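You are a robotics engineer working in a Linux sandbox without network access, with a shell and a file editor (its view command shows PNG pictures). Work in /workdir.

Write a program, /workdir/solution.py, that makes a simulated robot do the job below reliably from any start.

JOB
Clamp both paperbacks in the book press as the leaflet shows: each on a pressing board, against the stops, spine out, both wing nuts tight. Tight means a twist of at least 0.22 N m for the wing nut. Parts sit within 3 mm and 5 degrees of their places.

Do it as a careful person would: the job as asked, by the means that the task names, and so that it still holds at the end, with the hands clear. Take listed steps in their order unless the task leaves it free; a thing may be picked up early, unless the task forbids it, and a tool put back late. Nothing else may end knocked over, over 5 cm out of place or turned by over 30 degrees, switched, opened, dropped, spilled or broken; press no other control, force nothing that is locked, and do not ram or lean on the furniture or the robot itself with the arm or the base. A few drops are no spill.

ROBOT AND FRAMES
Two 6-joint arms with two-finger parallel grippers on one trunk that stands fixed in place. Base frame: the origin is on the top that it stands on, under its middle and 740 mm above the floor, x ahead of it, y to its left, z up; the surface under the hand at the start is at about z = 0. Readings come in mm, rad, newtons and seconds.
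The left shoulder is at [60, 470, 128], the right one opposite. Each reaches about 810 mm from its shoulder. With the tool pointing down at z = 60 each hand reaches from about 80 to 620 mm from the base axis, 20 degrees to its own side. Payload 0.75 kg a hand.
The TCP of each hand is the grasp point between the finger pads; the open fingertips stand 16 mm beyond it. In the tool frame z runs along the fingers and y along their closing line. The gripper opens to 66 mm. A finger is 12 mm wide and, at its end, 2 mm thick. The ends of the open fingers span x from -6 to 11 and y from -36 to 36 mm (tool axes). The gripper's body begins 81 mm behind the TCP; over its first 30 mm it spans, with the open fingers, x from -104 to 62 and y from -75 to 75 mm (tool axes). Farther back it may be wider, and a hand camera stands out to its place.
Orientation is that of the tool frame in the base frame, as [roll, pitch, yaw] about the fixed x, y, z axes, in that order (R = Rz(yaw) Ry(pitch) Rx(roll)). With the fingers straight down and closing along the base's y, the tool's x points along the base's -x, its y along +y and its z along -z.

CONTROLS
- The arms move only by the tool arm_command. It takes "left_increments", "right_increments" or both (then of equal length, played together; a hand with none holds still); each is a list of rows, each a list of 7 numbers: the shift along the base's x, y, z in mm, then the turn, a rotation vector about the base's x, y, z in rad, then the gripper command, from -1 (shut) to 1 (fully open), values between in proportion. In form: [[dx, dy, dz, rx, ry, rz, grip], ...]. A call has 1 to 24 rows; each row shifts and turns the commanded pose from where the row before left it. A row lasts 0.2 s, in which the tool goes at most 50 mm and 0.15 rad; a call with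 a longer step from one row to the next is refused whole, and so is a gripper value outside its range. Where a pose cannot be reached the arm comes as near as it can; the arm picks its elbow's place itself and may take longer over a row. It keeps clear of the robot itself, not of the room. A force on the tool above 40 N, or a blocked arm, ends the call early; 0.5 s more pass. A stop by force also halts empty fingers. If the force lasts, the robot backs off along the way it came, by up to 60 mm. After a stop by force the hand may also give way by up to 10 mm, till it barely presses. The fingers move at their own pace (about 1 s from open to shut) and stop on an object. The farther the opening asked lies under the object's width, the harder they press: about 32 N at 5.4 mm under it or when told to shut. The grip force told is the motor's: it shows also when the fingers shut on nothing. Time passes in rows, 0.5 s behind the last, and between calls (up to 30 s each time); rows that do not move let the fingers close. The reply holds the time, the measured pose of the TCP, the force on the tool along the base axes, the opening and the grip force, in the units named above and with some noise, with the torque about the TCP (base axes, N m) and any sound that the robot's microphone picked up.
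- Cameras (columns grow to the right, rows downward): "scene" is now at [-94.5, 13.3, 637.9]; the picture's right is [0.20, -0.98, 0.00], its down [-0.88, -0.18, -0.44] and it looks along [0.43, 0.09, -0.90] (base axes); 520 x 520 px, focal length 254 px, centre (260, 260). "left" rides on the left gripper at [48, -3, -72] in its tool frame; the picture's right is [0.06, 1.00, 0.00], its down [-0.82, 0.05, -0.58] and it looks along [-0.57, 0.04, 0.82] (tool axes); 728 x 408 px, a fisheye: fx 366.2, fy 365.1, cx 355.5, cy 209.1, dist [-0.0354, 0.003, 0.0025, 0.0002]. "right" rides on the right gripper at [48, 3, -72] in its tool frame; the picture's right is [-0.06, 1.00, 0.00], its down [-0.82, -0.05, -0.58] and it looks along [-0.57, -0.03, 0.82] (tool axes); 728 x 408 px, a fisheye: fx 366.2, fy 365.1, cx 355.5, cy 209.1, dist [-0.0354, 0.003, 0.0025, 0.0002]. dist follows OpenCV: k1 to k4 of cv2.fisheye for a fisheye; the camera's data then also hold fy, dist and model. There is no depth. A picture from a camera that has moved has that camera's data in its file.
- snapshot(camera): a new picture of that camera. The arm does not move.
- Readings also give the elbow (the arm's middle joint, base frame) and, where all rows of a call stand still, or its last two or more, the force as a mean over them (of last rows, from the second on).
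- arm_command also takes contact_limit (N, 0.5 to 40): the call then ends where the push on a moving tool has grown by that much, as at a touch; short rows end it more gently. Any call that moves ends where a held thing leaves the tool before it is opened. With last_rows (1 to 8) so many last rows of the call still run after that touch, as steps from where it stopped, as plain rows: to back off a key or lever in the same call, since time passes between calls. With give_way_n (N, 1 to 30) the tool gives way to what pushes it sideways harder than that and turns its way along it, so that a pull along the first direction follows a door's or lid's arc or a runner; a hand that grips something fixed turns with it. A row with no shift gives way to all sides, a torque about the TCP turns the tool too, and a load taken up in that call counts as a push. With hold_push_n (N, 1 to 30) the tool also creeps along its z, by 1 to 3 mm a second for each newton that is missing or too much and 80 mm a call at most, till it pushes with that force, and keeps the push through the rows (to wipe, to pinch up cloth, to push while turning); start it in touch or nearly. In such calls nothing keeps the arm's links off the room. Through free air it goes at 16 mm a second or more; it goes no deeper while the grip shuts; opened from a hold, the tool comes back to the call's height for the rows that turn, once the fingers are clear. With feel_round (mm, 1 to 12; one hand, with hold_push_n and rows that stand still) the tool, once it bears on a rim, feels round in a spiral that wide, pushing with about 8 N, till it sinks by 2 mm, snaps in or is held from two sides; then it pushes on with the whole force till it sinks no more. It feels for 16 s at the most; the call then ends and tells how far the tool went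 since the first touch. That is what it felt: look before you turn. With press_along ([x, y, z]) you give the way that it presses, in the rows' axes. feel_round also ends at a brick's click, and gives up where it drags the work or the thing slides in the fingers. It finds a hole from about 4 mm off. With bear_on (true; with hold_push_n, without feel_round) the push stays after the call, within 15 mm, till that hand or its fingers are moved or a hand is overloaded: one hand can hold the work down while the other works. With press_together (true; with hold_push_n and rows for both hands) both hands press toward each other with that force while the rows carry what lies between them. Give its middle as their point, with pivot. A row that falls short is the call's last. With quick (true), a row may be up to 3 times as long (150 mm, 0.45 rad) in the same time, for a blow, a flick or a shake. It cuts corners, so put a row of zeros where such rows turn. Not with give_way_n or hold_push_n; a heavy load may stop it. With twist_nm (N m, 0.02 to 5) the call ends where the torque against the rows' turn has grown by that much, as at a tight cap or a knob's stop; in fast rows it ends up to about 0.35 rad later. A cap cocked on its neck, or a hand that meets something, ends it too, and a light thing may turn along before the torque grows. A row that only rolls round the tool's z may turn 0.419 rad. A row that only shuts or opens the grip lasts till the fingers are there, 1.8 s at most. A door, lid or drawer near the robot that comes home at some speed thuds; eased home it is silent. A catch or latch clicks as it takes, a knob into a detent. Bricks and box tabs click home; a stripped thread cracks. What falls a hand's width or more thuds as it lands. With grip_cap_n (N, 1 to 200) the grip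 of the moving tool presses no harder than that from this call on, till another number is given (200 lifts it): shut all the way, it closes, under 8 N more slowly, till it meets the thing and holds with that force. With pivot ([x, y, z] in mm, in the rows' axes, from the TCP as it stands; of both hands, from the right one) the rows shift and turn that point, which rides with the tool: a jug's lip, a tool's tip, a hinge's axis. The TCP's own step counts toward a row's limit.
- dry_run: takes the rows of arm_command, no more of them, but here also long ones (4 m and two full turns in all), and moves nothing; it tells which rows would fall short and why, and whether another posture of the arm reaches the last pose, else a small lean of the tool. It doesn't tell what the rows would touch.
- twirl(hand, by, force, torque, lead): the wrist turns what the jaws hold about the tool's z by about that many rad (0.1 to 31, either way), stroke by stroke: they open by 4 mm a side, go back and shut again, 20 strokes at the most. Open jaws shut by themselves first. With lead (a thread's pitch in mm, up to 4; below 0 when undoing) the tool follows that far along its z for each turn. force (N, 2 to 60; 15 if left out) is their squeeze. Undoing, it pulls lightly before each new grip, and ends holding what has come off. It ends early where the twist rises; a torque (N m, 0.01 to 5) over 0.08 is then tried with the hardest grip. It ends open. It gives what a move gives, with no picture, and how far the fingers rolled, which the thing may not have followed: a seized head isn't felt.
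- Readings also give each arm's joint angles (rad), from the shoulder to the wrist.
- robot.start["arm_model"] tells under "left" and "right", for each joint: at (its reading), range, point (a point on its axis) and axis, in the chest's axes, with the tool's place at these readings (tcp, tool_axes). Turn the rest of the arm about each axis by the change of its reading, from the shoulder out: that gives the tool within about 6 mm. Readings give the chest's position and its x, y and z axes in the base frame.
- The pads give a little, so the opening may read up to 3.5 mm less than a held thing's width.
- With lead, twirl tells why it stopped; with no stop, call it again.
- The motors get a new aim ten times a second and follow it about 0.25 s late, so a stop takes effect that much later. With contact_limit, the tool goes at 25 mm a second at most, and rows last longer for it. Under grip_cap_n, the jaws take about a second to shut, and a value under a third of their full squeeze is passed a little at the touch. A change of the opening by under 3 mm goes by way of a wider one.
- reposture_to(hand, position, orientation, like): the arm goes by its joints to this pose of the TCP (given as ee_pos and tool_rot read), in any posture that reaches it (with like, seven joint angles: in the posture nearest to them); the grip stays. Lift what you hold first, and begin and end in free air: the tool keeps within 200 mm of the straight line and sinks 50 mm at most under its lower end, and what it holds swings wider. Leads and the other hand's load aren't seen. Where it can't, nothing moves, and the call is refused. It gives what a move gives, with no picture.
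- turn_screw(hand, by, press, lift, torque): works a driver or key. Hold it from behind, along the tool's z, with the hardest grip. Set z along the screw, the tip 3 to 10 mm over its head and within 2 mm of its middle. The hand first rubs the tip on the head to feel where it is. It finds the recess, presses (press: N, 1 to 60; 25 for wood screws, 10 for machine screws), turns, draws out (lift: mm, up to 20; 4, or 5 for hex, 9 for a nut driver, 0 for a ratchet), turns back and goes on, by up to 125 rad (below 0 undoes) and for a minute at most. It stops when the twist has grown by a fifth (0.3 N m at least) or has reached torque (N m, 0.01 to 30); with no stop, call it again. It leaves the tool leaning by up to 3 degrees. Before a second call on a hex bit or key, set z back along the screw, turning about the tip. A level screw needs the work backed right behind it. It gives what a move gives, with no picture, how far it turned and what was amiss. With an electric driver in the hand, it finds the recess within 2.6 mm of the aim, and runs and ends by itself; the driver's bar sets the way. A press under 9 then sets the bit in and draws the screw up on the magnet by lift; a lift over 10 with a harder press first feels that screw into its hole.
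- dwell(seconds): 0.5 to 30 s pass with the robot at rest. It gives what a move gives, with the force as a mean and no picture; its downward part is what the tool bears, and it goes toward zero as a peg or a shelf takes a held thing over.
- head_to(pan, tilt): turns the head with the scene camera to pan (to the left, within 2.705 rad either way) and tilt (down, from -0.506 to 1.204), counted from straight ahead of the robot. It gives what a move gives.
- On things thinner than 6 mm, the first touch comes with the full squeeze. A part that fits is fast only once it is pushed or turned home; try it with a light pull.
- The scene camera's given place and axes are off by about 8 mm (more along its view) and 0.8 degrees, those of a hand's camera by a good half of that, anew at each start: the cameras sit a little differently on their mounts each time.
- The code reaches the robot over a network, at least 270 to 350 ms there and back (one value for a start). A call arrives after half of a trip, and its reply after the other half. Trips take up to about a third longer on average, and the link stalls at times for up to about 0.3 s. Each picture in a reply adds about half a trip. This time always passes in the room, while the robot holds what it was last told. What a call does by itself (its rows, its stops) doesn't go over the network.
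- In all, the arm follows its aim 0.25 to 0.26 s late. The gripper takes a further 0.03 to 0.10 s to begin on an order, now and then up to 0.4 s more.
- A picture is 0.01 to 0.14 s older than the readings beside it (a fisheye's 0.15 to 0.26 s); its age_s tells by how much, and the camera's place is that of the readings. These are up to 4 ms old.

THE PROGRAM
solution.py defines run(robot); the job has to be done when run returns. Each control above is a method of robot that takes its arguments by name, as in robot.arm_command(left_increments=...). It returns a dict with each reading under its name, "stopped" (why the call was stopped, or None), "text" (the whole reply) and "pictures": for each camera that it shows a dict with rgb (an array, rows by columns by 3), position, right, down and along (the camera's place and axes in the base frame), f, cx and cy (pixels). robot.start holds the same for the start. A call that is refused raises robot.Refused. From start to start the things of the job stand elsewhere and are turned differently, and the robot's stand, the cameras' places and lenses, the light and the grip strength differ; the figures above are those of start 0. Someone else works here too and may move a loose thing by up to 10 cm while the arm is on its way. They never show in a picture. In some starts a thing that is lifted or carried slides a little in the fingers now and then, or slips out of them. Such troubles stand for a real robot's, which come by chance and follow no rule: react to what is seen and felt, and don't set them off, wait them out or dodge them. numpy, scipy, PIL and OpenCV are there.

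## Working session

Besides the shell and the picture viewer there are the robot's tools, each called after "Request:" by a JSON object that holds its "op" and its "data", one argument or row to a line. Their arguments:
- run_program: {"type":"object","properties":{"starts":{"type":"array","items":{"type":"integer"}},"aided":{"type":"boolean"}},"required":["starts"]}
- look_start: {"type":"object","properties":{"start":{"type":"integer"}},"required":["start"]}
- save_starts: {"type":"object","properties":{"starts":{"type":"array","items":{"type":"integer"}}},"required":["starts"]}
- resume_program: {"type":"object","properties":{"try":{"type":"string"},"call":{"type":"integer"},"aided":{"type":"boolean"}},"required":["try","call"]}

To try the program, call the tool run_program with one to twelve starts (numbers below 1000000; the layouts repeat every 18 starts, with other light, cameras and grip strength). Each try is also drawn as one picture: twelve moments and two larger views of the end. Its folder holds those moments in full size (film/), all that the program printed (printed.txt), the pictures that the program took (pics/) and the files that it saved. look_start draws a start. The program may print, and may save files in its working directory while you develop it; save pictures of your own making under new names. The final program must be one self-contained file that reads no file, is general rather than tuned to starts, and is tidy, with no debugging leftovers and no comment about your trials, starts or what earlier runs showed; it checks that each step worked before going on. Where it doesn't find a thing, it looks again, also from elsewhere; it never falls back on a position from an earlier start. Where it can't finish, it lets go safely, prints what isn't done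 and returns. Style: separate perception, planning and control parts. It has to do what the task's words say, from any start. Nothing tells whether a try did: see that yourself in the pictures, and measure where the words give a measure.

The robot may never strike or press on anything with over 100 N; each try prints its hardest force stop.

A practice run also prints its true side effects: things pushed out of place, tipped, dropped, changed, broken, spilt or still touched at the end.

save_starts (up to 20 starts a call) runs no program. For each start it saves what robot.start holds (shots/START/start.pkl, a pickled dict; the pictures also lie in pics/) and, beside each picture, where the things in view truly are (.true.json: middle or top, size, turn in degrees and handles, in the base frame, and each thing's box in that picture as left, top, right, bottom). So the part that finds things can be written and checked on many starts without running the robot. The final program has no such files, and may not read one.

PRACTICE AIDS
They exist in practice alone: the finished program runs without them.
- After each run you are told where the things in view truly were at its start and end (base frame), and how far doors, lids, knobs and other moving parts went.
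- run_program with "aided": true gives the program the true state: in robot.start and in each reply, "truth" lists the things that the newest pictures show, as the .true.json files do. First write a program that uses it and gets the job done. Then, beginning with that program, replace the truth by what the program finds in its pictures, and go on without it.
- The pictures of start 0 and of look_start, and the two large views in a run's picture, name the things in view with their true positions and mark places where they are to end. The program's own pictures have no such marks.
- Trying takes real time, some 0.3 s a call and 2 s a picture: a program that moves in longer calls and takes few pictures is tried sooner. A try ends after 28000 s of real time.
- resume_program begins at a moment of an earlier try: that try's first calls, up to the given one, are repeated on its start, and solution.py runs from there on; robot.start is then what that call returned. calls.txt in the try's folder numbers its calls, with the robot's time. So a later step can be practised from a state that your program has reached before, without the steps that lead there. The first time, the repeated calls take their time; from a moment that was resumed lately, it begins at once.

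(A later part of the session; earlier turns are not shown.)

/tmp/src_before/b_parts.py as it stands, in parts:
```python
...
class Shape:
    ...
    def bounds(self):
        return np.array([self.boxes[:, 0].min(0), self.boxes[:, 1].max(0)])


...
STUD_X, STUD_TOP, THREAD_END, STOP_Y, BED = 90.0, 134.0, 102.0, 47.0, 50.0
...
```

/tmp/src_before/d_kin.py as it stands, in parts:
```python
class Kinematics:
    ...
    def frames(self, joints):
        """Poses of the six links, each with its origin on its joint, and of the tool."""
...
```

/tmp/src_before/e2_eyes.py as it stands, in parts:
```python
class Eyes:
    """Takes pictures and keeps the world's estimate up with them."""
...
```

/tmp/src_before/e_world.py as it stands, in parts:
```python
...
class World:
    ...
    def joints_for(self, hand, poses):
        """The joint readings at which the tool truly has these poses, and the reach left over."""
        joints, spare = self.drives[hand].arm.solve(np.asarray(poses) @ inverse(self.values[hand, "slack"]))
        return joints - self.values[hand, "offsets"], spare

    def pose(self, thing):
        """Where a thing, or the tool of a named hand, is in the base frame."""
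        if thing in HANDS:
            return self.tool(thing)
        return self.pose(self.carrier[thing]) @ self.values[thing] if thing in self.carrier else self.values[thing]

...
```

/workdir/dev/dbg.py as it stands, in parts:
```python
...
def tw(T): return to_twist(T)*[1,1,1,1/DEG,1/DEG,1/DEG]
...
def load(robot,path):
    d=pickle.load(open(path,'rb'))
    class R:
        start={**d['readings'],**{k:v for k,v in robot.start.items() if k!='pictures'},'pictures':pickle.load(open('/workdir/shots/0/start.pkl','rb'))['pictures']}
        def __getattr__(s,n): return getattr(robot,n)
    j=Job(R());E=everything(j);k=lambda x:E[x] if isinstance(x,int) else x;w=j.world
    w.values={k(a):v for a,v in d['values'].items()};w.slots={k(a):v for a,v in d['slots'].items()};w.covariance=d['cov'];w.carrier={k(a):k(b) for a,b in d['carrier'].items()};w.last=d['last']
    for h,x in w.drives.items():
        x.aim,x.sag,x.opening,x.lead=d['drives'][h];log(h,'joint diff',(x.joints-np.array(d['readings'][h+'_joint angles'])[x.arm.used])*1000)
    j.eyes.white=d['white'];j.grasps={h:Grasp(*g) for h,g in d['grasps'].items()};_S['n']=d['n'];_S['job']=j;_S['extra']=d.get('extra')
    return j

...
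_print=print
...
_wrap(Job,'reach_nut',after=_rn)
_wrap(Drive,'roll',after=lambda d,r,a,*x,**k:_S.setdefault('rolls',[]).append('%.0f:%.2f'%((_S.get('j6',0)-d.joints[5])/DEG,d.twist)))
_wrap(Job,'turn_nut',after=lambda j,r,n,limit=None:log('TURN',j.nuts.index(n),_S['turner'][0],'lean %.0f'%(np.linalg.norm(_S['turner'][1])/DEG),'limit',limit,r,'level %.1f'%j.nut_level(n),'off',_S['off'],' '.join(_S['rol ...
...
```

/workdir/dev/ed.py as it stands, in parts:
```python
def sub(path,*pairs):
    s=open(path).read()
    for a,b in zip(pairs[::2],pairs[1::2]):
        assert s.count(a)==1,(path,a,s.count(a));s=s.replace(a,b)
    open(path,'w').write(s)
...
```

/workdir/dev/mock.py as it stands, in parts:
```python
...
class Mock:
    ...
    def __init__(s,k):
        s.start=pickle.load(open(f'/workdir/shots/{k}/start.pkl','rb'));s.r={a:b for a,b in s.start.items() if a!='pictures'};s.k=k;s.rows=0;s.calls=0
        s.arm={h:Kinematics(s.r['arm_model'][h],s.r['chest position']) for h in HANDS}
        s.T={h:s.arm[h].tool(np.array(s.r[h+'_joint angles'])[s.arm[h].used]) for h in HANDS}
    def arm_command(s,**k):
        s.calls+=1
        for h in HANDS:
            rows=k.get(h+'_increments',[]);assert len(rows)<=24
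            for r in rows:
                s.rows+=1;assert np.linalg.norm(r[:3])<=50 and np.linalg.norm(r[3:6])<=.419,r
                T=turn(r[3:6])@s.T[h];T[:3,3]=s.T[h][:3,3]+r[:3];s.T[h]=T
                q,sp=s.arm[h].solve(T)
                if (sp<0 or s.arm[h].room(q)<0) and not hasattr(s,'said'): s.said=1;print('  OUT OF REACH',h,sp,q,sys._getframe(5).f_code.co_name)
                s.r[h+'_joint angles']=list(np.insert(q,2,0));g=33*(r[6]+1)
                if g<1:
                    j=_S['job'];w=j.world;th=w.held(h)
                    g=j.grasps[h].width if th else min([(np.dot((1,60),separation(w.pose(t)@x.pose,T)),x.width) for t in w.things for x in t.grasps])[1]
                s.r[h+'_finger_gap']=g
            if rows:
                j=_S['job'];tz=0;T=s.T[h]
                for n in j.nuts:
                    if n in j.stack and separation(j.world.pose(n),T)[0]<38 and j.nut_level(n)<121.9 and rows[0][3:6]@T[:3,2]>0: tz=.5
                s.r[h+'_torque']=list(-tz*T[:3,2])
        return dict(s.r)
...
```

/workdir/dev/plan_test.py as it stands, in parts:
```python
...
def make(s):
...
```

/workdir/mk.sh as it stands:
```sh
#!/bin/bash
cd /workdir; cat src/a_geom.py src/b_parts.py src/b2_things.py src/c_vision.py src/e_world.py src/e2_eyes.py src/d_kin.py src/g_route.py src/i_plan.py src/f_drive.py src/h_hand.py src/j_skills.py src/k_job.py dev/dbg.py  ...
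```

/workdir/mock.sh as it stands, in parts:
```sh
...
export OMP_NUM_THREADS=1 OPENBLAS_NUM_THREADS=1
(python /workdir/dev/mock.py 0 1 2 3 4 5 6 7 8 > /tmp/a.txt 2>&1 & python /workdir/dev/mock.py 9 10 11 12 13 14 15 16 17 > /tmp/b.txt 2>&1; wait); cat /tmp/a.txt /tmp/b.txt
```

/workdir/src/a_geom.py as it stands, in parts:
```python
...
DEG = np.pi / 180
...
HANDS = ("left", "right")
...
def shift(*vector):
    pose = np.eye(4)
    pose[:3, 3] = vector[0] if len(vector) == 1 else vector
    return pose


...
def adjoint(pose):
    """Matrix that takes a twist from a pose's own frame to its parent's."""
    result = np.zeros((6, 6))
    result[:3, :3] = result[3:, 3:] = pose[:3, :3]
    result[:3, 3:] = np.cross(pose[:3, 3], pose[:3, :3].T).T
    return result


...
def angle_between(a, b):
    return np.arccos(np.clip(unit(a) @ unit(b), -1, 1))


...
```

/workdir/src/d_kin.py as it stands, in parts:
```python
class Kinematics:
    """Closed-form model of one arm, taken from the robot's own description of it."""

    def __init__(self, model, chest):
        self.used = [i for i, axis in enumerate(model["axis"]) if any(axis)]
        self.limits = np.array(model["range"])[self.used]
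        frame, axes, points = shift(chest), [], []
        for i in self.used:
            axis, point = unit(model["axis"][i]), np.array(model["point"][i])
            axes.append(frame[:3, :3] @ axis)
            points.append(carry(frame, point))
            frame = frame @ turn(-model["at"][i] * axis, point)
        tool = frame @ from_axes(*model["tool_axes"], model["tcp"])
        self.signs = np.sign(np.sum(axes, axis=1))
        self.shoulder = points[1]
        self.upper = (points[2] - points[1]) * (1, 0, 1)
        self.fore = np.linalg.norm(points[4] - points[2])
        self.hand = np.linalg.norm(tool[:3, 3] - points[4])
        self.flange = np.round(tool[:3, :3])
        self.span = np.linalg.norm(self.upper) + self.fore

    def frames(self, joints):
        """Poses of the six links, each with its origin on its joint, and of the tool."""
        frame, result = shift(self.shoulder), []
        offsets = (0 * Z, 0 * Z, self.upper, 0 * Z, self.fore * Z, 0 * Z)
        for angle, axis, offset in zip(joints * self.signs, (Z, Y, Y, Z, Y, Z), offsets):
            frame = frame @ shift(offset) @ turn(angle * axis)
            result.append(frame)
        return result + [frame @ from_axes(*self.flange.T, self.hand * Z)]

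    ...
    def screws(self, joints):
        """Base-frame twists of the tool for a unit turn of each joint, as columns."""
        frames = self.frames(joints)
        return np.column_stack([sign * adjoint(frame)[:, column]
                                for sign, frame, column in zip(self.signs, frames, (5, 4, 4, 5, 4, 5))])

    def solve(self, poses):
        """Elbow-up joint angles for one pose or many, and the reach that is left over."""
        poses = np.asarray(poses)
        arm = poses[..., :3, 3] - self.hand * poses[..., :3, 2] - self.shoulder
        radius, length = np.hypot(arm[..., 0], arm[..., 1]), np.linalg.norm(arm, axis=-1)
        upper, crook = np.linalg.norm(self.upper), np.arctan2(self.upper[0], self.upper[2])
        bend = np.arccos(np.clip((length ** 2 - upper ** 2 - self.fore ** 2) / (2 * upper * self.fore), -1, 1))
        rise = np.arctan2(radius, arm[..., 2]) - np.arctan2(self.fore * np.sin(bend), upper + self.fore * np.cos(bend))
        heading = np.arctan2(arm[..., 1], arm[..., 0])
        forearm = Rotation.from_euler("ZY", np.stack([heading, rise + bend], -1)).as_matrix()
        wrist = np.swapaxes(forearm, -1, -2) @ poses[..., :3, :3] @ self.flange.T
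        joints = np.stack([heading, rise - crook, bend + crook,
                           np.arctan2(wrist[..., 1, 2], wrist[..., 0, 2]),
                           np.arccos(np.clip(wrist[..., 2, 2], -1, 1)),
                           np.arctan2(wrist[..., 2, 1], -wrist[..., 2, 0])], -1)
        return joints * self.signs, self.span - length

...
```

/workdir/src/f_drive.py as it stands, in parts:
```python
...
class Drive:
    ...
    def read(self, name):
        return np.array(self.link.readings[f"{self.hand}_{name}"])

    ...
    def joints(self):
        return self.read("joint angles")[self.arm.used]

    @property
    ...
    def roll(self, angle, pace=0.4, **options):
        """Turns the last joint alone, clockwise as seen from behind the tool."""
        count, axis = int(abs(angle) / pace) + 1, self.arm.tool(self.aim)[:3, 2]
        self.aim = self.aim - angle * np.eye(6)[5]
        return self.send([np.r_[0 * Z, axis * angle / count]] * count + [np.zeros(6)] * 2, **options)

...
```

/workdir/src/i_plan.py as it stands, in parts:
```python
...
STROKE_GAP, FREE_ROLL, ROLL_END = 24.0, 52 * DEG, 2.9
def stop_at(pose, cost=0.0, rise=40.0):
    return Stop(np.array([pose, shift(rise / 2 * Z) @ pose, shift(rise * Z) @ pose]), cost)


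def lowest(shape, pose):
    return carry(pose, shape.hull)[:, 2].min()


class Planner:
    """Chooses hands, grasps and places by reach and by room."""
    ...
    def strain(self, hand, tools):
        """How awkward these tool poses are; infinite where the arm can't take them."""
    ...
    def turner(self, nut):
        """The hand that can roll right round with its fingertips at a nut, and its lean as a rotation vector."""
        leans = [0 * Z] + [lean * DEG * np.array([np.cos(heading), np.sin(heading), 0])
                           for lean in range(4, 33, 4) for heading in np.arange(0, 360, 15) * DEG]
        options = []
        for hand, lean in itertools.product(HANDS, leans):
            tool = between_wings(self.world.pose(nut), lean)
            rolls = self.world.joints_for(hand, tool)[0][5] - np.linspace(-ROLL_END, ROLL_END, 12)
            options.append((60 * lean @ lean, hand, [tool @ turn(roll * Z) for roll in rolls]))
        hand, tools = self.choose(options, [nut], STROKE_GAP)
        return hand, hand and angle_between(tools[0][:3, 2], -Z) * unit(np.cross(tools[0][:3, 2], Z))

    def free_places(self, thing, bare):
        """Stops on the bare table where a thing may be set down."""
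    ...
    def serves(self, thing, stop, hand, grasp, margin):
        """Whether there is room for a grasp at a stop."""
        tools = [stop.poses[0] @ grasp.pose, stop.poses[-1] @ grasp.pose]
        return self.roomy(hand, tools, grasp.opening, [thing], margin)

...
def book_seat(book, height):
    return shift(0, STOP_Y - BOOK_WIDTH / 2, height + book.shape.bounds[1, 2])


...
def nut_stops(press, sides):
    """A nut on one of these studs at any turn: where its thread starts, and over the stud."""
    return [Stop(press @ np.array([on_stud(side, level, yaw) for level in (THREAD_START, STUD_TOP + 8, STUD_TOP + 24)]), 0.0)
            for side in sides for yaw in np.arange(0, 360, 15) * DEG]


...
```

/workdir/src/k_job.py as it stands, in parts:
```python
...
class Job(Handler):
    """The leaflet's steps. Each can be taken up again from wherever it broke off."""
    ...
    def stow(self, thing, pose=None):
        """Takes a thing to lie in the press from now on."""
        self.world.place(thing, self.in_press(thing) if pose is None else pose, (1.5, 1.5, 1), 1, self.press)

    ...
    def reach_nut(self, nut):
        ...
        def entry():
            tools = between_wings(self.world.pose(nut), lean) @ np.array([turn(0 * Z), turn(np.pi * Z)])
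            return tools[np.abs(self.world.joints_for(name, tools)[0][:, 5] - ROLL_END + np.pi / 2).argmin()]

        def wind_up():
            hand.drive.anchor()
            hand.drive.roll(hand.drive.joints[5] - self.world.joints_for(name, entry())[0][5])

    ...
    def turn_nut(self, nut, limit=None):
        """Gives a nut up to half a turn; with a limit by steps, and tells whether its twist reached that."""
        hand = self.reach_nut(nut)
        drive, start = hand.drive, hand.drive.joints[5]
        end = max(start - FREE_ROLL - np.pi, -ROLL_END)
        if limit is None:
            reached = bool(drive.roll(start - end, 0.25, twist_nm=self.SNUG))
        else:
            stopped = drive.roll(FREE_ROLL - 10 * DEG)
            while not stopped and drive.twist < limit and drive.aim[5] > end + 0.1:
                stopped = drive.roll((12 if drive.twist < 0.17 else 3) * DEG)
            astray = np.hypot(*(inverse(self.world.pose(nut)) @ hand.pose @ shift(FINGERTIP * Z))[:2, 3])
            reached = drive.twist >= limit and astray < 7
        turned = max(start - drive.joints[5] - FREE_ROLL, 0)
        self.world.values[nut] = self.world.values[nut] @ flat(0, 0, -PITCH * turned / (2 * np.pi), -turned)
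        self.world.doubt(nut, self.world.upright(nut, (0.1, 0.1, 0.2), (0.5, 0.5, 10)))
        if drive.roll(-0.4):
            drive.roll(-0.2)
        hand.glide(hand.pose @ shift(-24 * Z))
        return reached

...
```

```bash
cd /workdir; python - <<'E'
import sys;sys.path.insert(0,'dev')
from ed import *
sub('src/d_kin.py','''    """Closed-form model of one arm, taken from the robot's own description of it."""
''','''    """Closed-form model of one arm, taken from the robot's own description of it.

    Its joint angles are the readings with their signs made alike for both arms.
    """
''','''        self.limits = np.array(model["range"])[self.used]
''','','''        self.signs = np.sign(np.sum(axes, axis=1))
''','''        self.signs = np.sign(np.sum(axes, axis=1))
        self.limits = np.sort(np.array(model["range"])[self.used] * self.signs[:, None])
''','zip(joints * self.signs, (Z','zip(joints, (Z','''        frames = self.frames(joints)
        return np.column_stack([sign * adjoint(frame)[:, column]
                                for sign, frame, column in zip(self.signs, frames, (5, 4, 4, 5, 4, 5))])''','''        return np.column_stack([adjoint(frame)[:, column] for frame, column in zip(self.frames(joints), (5, 4, 4, 5, 4, 5))])''',
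'return joints * self.signs, self.span','return joints, self.span')
sub('src/f_drive.py','[self.arm.used]\n','[self.arm.used] * self.arm.signs\n','self.aim - angle * np.eye(6)[5]','self.aim + angle * np.eye(6)[5]')
sub('src/i_plan.py','rolls = self.world.joints_for(hand, tool)[0][5] - np.linspace(-ROLL_END, ROLL_END, 12)','rolls = np.linspace(-ROLL_END, ROLL_END, 12) - self.world.joints_for(hand, tool)[0][5]')
sub('src/k_job.py','[0][:, 5] - ROLL_END + np.pi / 2)','[0][:, 5] + ROLL_END - np.pi / 2)','hand.drive.roll(hand.drive.joints[5] - self.world.joints_for(name, entry())[0][5])','hand.drive.roll(self.world.joints_for(name, entry())[0][5] - hand.drive.joints[5])',
'end = max(start - FREE_ROLL - np.pi, -ROLL_END)','end = min(start + FREE_ROLL + np.pi, ROLL_END)','drive.roll(start - end,','drive.roll(end - start,','drive.aim[5] > end + 0.1','drive.joints[5] < end - 0.1','max(start - drive.joints[5] - FREE_ROLL, 0)','max(drive.joints[5] - start - FREE_ROLL, 0)',
'''            while not stopped and drive.twist < limit and drive.joints[5] < end - 0.1:
                stopped = drive.roll((12 if drive.twist < 0.17 else 3) * DEG)
''','''            for _ in range(50):
                if stopped or drive.twist >= limit or drive.joints[5] > end - 0.1:
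                    break
                stopped = drive.roll((12 if drive.twist < 0.17 else 3) * DEG)
''')
sub('dev/dbg.py',"(_S.get('j6',0)-d.joints[5])","(d.joints[5]-_S.get('j6',0))","(x.joints-np.array(d['readings'][h+'_joint angles'])[x.arm.used])","(x.joints-np.array(d['readings'][h+'_joint angles'])[x.arm.used]*x.arm.signs)")
sub('dev/mock.py',"[s.arm[h].used]) for","[s.arm[h].used]*s.arm[h].signs) for","np.insert(q,2,0)","np.insert(q*s.arm[h].signs,2,0)")
E
./mk.sh; cat > /tmp/t.py <<'E'
exec(open('/workdir/dev/plan_test.py').read())
j,bare=make(13);w=j.world
P=w.pose(j.press);level=BED
for i in range(2):
    j.stow(j.boards[i],shift(0,0,level));level+=9;j.stow(j.books[i],book_seat(j.books[i],level));level+=2*j.books[i].shape.bounds[1,2]
j.stow(j.platen,shift(0,0,level))
n=j.nuts[1];T=w.pose(n);_print(tw(T),lowest(n.shape,T))
Eyes.bare_table=lambda s,p:bare;Job.scan=lambda s:None
pl=j.free_places(n);fin=nut_stops(P,(-1,1))
for h in HANDS:
  for i,g in enumerate(n.grasps):
    f=lambda st:np.isfinite(j.planner.strain(h,np.concatenate([st.poses@g.pose,st.poses[:1]@g.pose@shift(-30*Z)])).max())
    tool=T@g.pose;tips=tool[2,3]+(tool[2,:3]@Planner.TIPS.T).min()
    if f(stop_at(T)) or (10<=i<18): _print(h,i,'start',f(stop_at(T)),'tips %.1f'%tips,'lean %.0f'%(angle_between(tool[:3,2],-Z)/DEG),j.planner.serves(n,stop_at(T),h,g,-.5),'handle',sum(f(s) for s in pl[-72:]),'final',sum(f(s) for s in fin[:24]),sum(f(s) for s in fin[24:]))
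E
python /tmp/t.py | head -40
```

```text
[ 509.2 -214.7   12.4  101.8   66.1   40.5] 0.6647744819820964
left 10 start False tips -0.2 lean 27 False handle 30 final 10 9
left 11 start False tips -0.7 lean 37 False handle 34 final 11 12
left 12 start False tips 5.2 lean 163 False handle 33 final 11 11
left 13 start False tips 4.2 lean 153 False handle 30 final 10 9
left 14 start False tips 4.3 lean 153 False handle 30 final 10 9
left 15 start False tips 5.2 lean 163 False handle 34 final 11 12
left 16 start False tips -0.7 lean 37 False handle 33 final 11 11
left 17 start False tips -0.2 lean 27 False handle 30 final 10 9
right 10 start False tips -0.2 lean 27 True handle 14 final 6 2
right 11 start False tips -0.7 lean 37 True handle 18 final 7 3
right 12 start False tips 5.2 lean 163 False handle 18 final 7 3
right 13 start False tips 4.2 lean 153 False handle 14 final 6 2
right 14 start False tips 4.3 lean 153 False handle 14 final 6 2
right 15 start False tips 5.2 lean 163 False handle 18 final 7 3
right 16 start False tips -0.7 lean 37 True handle 18 final 7 3
right 17 start False tips -0.2 lean 27 True handle 14 final 6 2
```

```bash
cd /workdir && ls && wc -l src/*.py dev/*.py && cat mk.sh mock.sh
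```

```text
__pycache__
dev
mk.sh
mock.sh
pics
runs
shots
solution.py
src
start0
tab.py
   117 src/a_geom.py
    41 src/b2_things.py
   231 src/b_parts.py
   320 src/c_vision.py
    62 src/d_kin.py
    96 src/e2_eyes.py
   140 src/e_world.py
   115 src/f_drive.py
   114 src/g_route.py
    78 src/h_hand.py
   217 src/i_plan.py
   204 src/j_skills.py
   343 src/k_job.py
    13 dev/c1.py
    33 dev/c2.py
    58 dev/c3.py
    25 dev/c4.py
    46 dev/c5.py
     6 dev/c6.py
    23 dev/c7.py
    23 dev/col.py
    12 dev/crop.py
   125 dev/dbg.py
     7 dev/ed.py
    20 dev/f1.py
    14 dev/f2.py
    16 dev/k1.py
    27 dev/k2.py
     6 dev/k3.py
    17 dev/k4.py
    17 dev/k5.py
    16 dev/k6.py
     9 dev/k7.py
    31 dev/kin0.py
    10 dev/l1.py
     7 dev/l2.py
    53 dev/mock.py
    14 dev/mock_extra.py
    16 dev/mont.py
     9 dev/n1.py
    26 dev/n2.py
    39 dev/p1.py
    28 dev/plan_test.py
    20 dev/r1.py
     7 dev/rd.py
    20 dev/rematch.py
    20 dev/setup.py
    23 dev/v1.py
     5 dev/v2.py
    23 dev/v3.py
    12 dev/v4.py
    19 dev/v5.py
   191 dev/vis0.py
    21 dev/x1.py
    48 dev/x2.py
    25 dev/x3.py
    16 dev/x4.py
    26 dev/x5.py
    28 dev/x6.py
    12 dev/x7.py
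    37 dev/x8.py
    18 dev/x9.py
    42 dev/xlib.py
    15 dev/y1.py
    21 dev/y2.py
    25 dev/y3.py
    63 dev/y4.py
    14 dev/y5.py
    23 dev/y6.py
  3598 total
#!/bin/bash
cd /workdir; cat src/a_geom.py src/b_parts.py src/b2_things.py src/c_vision.py src/e_world.py src/e2_eyes.py src/d_kin.py src/g_route.py src/i_plan.py src/f_drive.py src/h_hand.py src/j_skills.py src/k_job.py dev/dbg.py "$@" > solution.py; python -m py_compile solution.py
#!/bin/bash
export OMP_NUM_THREADS=1 OPENBLAS_NUM_THREADS=1
(python /workdir/dev/mock.py 0 1 2 3 4 5 6 7 8 > /tmp/a.txt 2>&1 & python /workdir/dev/mock.py 9 10 11 12 13 14 15 16 17 > /tmp/b.txt 2>&1; wait); cat /tmp/a.txt /tmp/b.txt
```

```bash
cd /workdir && cat src/a_geom.py src/b_parts.py src/b2_things.py
```

```text
import collections
import contextlib
import functools
import itertools

import cv2
import numpy as np
from scipy.spatial.transform import Rotation

DEG = np.pi / 180
X, Y, Z = np.eye(3)
HANDS = ("left", "right")


# ============================================================================
# Geometry: poses are 4 x 4 matrices, lengths mm, angles rad
# ============================================================================

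def shift(*vector):
    pose = np.eye(4)
    pose[:3, 3] = vector[0] if len(vector) == 1 else vector
    return pose


def turn(rotation_vector, about=(0, 0, 0)):
    pose = np.eye(4)
    pose[:3, :3] = cv2.Rodrigues(np.array(rotation_vector, float))[0]
    pose[:3, 3] = about - pose[:3, :3] @ about
    return pose


def from_axes(x, y, z, origin):
    pose = np.eye(4)
    pose[:3] = np.column_stack([x, y, z, origin])
    return pose


def inverse(pose):
    result = np.eye(4)
    result[:3, :3] = pose[:3, :3].T
    result[:3, 3] = -pose[:3, :3].T @ pose[:3, 3]
    return result


def carry(pose, points):
    return np.asarray(points, float) @ pose[:3, :3].T + pose[:3, 3]


def rotation_of(pose):
    return Rotation.from_matrix(pose[:3, :3]).as_rotvec()


def from_twist(twist):
    return shift(twist[:3]) @ turn(twist[3:])


def to_twist(pose):
    return np.concatenate([pose[:3, 3], rotation_of(pose)])


def adjoint(pose):
    """Matrix that takes a twist from a pose's own frame to its parent's."""
    result = np.zeros((6, 6))
    result[:3, :3] = result[3:, 3:] = pose[:3, :3]
    result[:3, 3:] = np.cross(pose[:3, 3], pose[:3, :3].T).T
    return result


def spread(mm, degrees, frame=None):
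    """Covariance of a twist with these deviations along and about a frame's axes."""
    sigma = np.concatenate([np.broadcast_to(mm, 3), np.broadcast_to(degrees, 3) * DEG])
    root = np.diag(sigma) if frame is None else adjoint(frame) * sigma
    return root @ root.T


def unit(vectors):
    vectors = np.asarray(vectors, float)
    return vectors / np.maximum(np.linalg.norm(vectors, axis=-1, keepdims=True), 1e-9)


def wrap(angle, period=2 * np.pi):
    return (angle + period / 2) % period - period / 2


def yaw_of(pose):
    return np.arctan2(pose[1, 0], pose[0, 0])


def flat(x, y, z, yaw):
    return shift(x, y, z) @ turn(yaw * Z)


def levelled(pose, height=None):
    return flat(pose[0, 3], pose[1, 3], pose[2, 3] if height is None else height, yaw_of(pose))


def angle_between(a, b):
    return np.arccos(np.clip(unit(a) @ unit(b), -1, 1))


def blend(a, b, share):
    """The pose that share of the straight way from a to b."""
    pose = turn(share * rotation_of(b @ inverse(a))) @ a
    pose[:3, 3] = (1 - share) * a[:3, 3] + share * b[:3, 3]
    return pose


def separation(a, b):
    """Distance and angle between two poses."""
    return np.linalg.norm(a[:3, 3] - b[:3, 3]), np.linalg.norm(rotation_of(a @ inverse(b)))


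def pointing(origin, closing, along):
    """The tool pose whose fingers point along one direction and close along another."""
    return from_axes(np.cross(closing, along), closing, along, origin)


# ============================================================================
# The things of the job and the robot's hand, each in its own frame
# ============================================================================

class Shape:
    """Edge samples to match with pictures, and boxes that stand for the solid.

    A row of edges holds a point, the tangent, the normals of the two faces, whether
    the edge shows only as an outline, and whether it borders the shape's colour.
    """

    def __init__(self, colour=None, step=5.0):
        self.colour, self.step = colour, step
        self.edges, self.boxes = np.zeros((0, 14)), np.zeros((0, 2, 3))

    def line(self, a, b, one, other, smooth=False, tinted=True):
        a, b = np.array(a, float), np.array(b, float)
        count = max(1, round(np.linalg.norm(b - a) / self.step))
        points = a + np.outer((np.arange(count) + 0.5) / count, b - a)
        rest = np.tile([*unit(b - a), *one, *other, smooth, tinted], (count, 1))
        self.edges = np.vstack([self.edges, np.hstack([points, rest])])

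    def border(self, a, b, face, outward, tinted=True):
        """An edge that is an outline from wherever the face is seen."""
        self.line(a, b, face, 0.1 * np.asarray(outward) - face, tinted=tinted)

    def prism(self, outline, low, high, frame=np.eye(4), tinted=True, foot=True):
        up = frame[:3, 2]
        bottom, top = (carry(frame, [(x, y, z) for x, y in outline]) for z in (low, high))
        sides = np.cross(unit(top - np.roll(top, 1, axis=0)), up)
        for i in range(len(outline)):
            self.line(top[i - 1], top[i], up, sides[i], tinted=tinted)
            if foot:
                self.line(bottom[i - 1], bottom[i], -up, sides[i], tinted=tinted)
            corner = np.cross(sides[i - 1], sides[i]) @ up
            if corner > 0:
                self.line(bottom[i - 1], top[i - 1], sides[i - 1], sides[i], corner < 0.55, tinted)

    def solid(self, one, other):
        self.boxes = np.vstack([self.boxes, [np.sort([one, other], axis=0)]])

    def block(self, one, other, **options):
        (x0, y0, z0), (x1, y1, z1) = np.sort([one, other], axis=0)
        self.prism([(x0, y0), (x1, y0), (x1, y1), (x0, y1)], z0, z1, **options)
        self.solid(one, other)

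    def rod(self, x, y, radius, low, high, **options):
        self.prism(circle(x, y, radius), low, high, **options)
        for a, b in ((0.92, 0.38), (0.38, 0.92), (0.7, 0.7)):
            self.solid((x - a * radius, y - b * radius, low), (x + a * radius, y + b * radius, high))

    def hole(self, x, y, radius, height, facing=Z):
        rim = circle(x, y, radius)
        for i in range(len(rim)):
            self.line((*rim[i - 1], height), (*rim[i], height), facing, facing, tinted=False)

    def hull(self):
        """Points along the edges of the boxes."""
        points = []
        for low, high in self.boxes:
            ticks = [np.linspace(a, b, int((b - a) / 14) + 2) for a, b in zip(low, high)]
            grid = np.array(list(itertools.product(*ticks)))
            points.append(grid[(np.isclose(grid, low) | np.isclose(grid, high)).sum(1) >= 2])
        return np.vstack(points)

    def bounds(self):
        return np.array([self.boxes[:, 0].min(0), self.boxes[:, 1].max(0)])


def circle(x, y, radius, count=20):
    angles = np.arange(count) * 2 * np.pi / count
    return np.column_stack([x + radius * 1.008 * np.cos(angles), y + radius * 1.008 * np.sin(angles)])


def rounded(corners, radii):
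    """The outline through right-angled corners, each rounded off."""
    corners, outline = np.array(corners, float), []
    for i, (corner, radius) in enumerate(zip(corners, radii)):
        back, ahead = unit(corners[i - 1] - corner), unit(corners[(i + 1) % len(corners)] - corner)
        outline += [corner + radius * (back * (1 - np.sin(t)) + ahead * (1 - np.cos(t)))
                    for t in np.linspace(0, np.pi / 2, 4)]
    return outline


STUD_X, STUD_TOP, THREAD_END, STOP_Y, BED = 90.0, 134.0, 102.0, 47.0, 50.0
BOARD_THICK, PLATEN_THICK, BOOK_LENGTH, BOOK_WIDTH = 9.0, 16.0, 148.0, 105.0
BOOK_THICK = {"green": 20.0, "pink": 17.0}
HANDLE_TOP, NUT_SPAN, NUT_HEIGHT, PITCH, THREAD_START = 42.0, 43.0, 24.0, 1.25, 128.0
FINGERTIP = 16.0


def press_shape():
    """The origin is on the table between the studs; y points to the stops."""
    shape = Shape("blue")
    shape.block((-120.2, -44, 23.7), (120.2, 62, BED - 1.7))
    for side in (-1, 1):
        shape.block((side * 86.5, -70, 0), (side * 115, 70, 23.7), tinted=False)
        shape.rod(side * STUD_X, 0, 3.9, BED, STUD_TOP - 1, tinted=False, foot=False)
        shape.hole(side * STUD_X, 0, 3, STUD_TOP)
        shape.rod(side * 45, STOP_Y + 5, 4.8, BED, 111, foot=False)
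    return shape


def eared_shape(colour, thickness):
    """A plate with an ear at each end and a hole in each ear; the origin is under its middle."""
    shape = Shape(colour)
    half = [(76, -44), (76, -20), (116, -20), (116, 20), (76, 20), (76, 44)]
    shape.prism(rounded(half + [(-x, -y) for x, y in half], (4, 3, 8, 8, 3, 4) * 2), 0, thickness)
    shape.solid((-75, -43, 0), (75, 43, thickness))
    shape.solid((-114, -19, 0), (114, 19, thickness))
    for side in (-1, 1):
        shape.hole(side * STUD_X, 0, 4.7, thickness)
        shape.hole(side * STUD_X, 0, 4.7, 0, -Z)
    return shape


def platen_shape():
    shape = eared_shape("blue", PLATEN_THICK)
    shape.block((-54.5, -9.7, PLATEN_THICK), (54.5, 9.7, HANDLE_TOP), foot=False, tinted=False)
    return shape


def book_shape(colour):
    """The origin is in the middle; the spine faces -y and the front cover +z."""
    shape = Shape(colour)
    half = np.array([BOOK_LENGTH, BOOK_WIDTH, BOOK_THICK[colour]]) / 2
    shape.block(-half, half)
    return shape


def nut_shape():
    """The origin is under the hub; the wings stand along x."""
    shape = Shape("brass", 1.8)
    shape.rod(0, 0, 7.95, 0, 11.6)
    shape.hole(0, 0, 4.25, 11.6)
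    shape.hole(0, 0, 4.25, 0, -Z)
    wing = [(7.8, 2.9), (16.1, 6.0), (21.5, 14.3), (21.5, 21.2), (18.3, 24), (13.3, 24), (7.8, 11.7)]
    for side in (-1, 1):
        shape.prism(wing, -2, 2, from_axes(side * X, Z, -side * Y, 0 * Z))
        shape.solid((side * 12.5, -2, 13), (side * 21, 2, 22))
        shape.solid((side * 7, -2, 6), (side * 16, 2, 13))
    return shape


RACK_SLOTS = {"green": (-85, 55), "pink": (-29.5, 55)}


def rack_shape():
    """The parts holder: a plate with ribs on either side of each book, and two rails."""
    shape = Shape("wood")
    shape.prism([(-120, -140), (120, -140), (120, 140), (-120, 140)], 0, 8)
    shape.solid((-120, -140, 0), (120, 140, 5))
    for (colour, (x, y)), side in itertools.product(RACK_SLOTS.items(), (-1, 1)):
        middle = x + side * (BOOK_THICK[colour] / 2 + 4)
        shape.block((middle - 2.5, y - 60, 8), (middle + 2.5, y + 60, 30), tinted=False, foot=False)
    for side in (-1, 1):
        shape.block((side * 45.5, -127, 8), (side * 54.5, -49, 22), tinted=False, foot=False)
    return shape


def leaflet_shape():
    """A sheet that leans back on its stand and faces -y."""
    shape = Shape()
    for low in range(0, 265, 38):
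        shape.solid((-210, low / 2 - 100, low), (210, 96, low + 38))
    return shape


def leaflet_marks(across, up):
    """Points on the leaflet that lie so far from the middle of each of its nine drawings."""
    cells = [(x + across, y + up, 0) for x in (-135, 0, 135) for y in (46, 129, 212)]
    return carry(shift(0, -96, 0) @ turn(63 * DEG * X), cells)


MOUNTS = {"left": from_twist([47.3, -2.8, -71.1, -0.4901, -0.4617, 1.4598]),
          "right": from_twist([47.6, 2.9, -72.1, -0.4691, -0.4980, 1.5748])}
FINGER = np.array([(7.29, 0.53, 16.0), (-2.61, 0.53, 16.0), (-24.26, 6.29, -46.2), (7.29, 2.91, 16.0),
                   (15.72, 21.12, -26.2), (17.6, 25.4, -37.2), (25, 26.4, -45.2), (27, 26.4, -56), (22, 6.3, -60),
                   (-30, 7, -70), (-24, 27, -60)])


def on_finger(points, gap, side):
    return (np.asarray(points) + gap / 2 * Y) * (1, side, 1)


def fingers_shape(gap):
    """The outline of the fingers as the hand's own camera sees it, in the tool frame."""
    shape = Shape("finger", 2.0)
    for side in (-1, 1):
        corners = on_finger(FINGER, gap, side)
        for a, b, outward in ((0, 1, Z), (1, 2, -side * Y), (0, 3, Z), (3, 4, side * Y), (4, 5, side * Y)):
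            shape.border(corners[a], corners[b], unit(MOUNTS["left"][:3, 3] - corners[a]), outward)
        window = on_finger([(7.76, 6.88, -39.2), (9.15, 6.88, -44.4), (19.14, 6.88, -54.7)], gap, side)
        for a, b in zip(window, window[1:]):
            shape.border(a, b, unit(MOUNTS["left"][:3, 3] - a), Z, tinted=False)
    return shape


@functools.cache
def hand_shape(gap):
    """The room that a hand takes, in the tool frame."""
    shape = Shape()
    steps = (16, 10, 2, -8, -20, -36, -81)
    for side, (front, back) in itertools.product((-1, 1), zip(steps, steps[1:])):
        depth = min(FINGERTIP - back, 60)
        shape.solid(*on_finger([(-3 - 0.35 * depth, 0, back), (7.5 + 0.2 * depth, 3 + 0.44 * depth, front)], gap, side))
    shape.solid((-40, -75, -125), (40, 75, -81))
    shape.solid((-104, -30, -150), (62, 30, -81))
    shape.solid((34, -22, -81), (62, 22, -62))
    shape.solid((-36, -36, -235), (36, 36, -111))
    return shape


def forearm_shape(length):
    shape = Shape()
    shape.solid((-32, -36, -30), (32, 36, length + 20))
    return shape


def body_shape(shoulders):
    """The camera's mast and the feet of the arms, in the base frame."""
    shape = Shape()
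    shape.solid((-46, -46, 0), (46, 46, 45))
    shape.solid((-40, -24, 45), (24, 24, 720))
    for x, y, z in shoulders:
        shape.rod(x, y, 100, 0, z + 20)
    return shape


Grasp = collections.namedtuple("Grasp", "pose width opening cost")
STANDING = turn(-np.pi / 2 * X)


class Thing:
    """Something on the table, with the poses that it may rest in and the ways to grasp it."""

    def __init__(self, name, shape, rests=(), grasps=()):
        self.name, self.shape, self.rests, self.grasps = name, shape, rests, grasps


def grasps_at(point, closing, along, leans, depth, width, spare, cost=0.0, sides=(1, -1)):
    """Grasps that meet a point at a depth behind the fingertips and lean about the closing line."""
    return [Grasp(pointing(point, side * closing, along) @ turn(lean * DEG * Y) @ shift(-2.3 * (depth < 6), 0, depth - FINGERTIP),
                  width, min(width + spare, 66), cost + abs(lean) / 20)
            for side in sides for lean in leans]


def make_board():
    grasps = [grasp for end in (-1, 1) for grasp in grasps_at((end * 91, 0, 4.5), -end * Y, -Z, [0], 5.9, 40, 16, sides=[1])]
    return Thing("pressing board", eared_shape("board", BOARD_THICK), [shift(0, 0, 0)], grasps)


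def make_platen():
    return Thing("platen", platen_shape(), [shift(0, 0, 0)], grasps_at((0, 0, 36), Y, -Z, range(-30, 31, 10), 16, 20, 30))


def make_book(colour):
    grasps = grasps_at((0, -BOOK_WIDTH / 2, 0), Z, Y, range(-45, 46, 15), 16, BOOK_THICK[colour], 26)
    return Thing(f"{colour} paperback", book_shape(colour), [shift(0, 0, BOOK_WIDTH / 2) @ STANDING], grasps)


def make_nut():
    """It is held by the tips of its wings or by its hub."""
    grasps = grasps_at((0, 0, 18), X, -Z, [0], 11, NUT_SPAN, 17)
    grasps += grasps_at((0, 0, 18), X, -Z, (-30, -15, 15, 30), 9, NUT_SPAN, 17, 1.0)
    grasps += grasps_at((0, 0, 18), X, -Z, (-90, -80, 80, 90), 2.5, NUT_SPAN, 14, 3.0)
    grasps += grasps_at((0, 0, 8), Y, -Z, (-30, -15, 0, 15, 30), 4, 16, 18, 2.0)
    return Thing("wing nut", nut_shape(), [shift(0, 0, 0), shift(0, 0, 12.5) @ turn(117 * DEG * X)], grasps)
```

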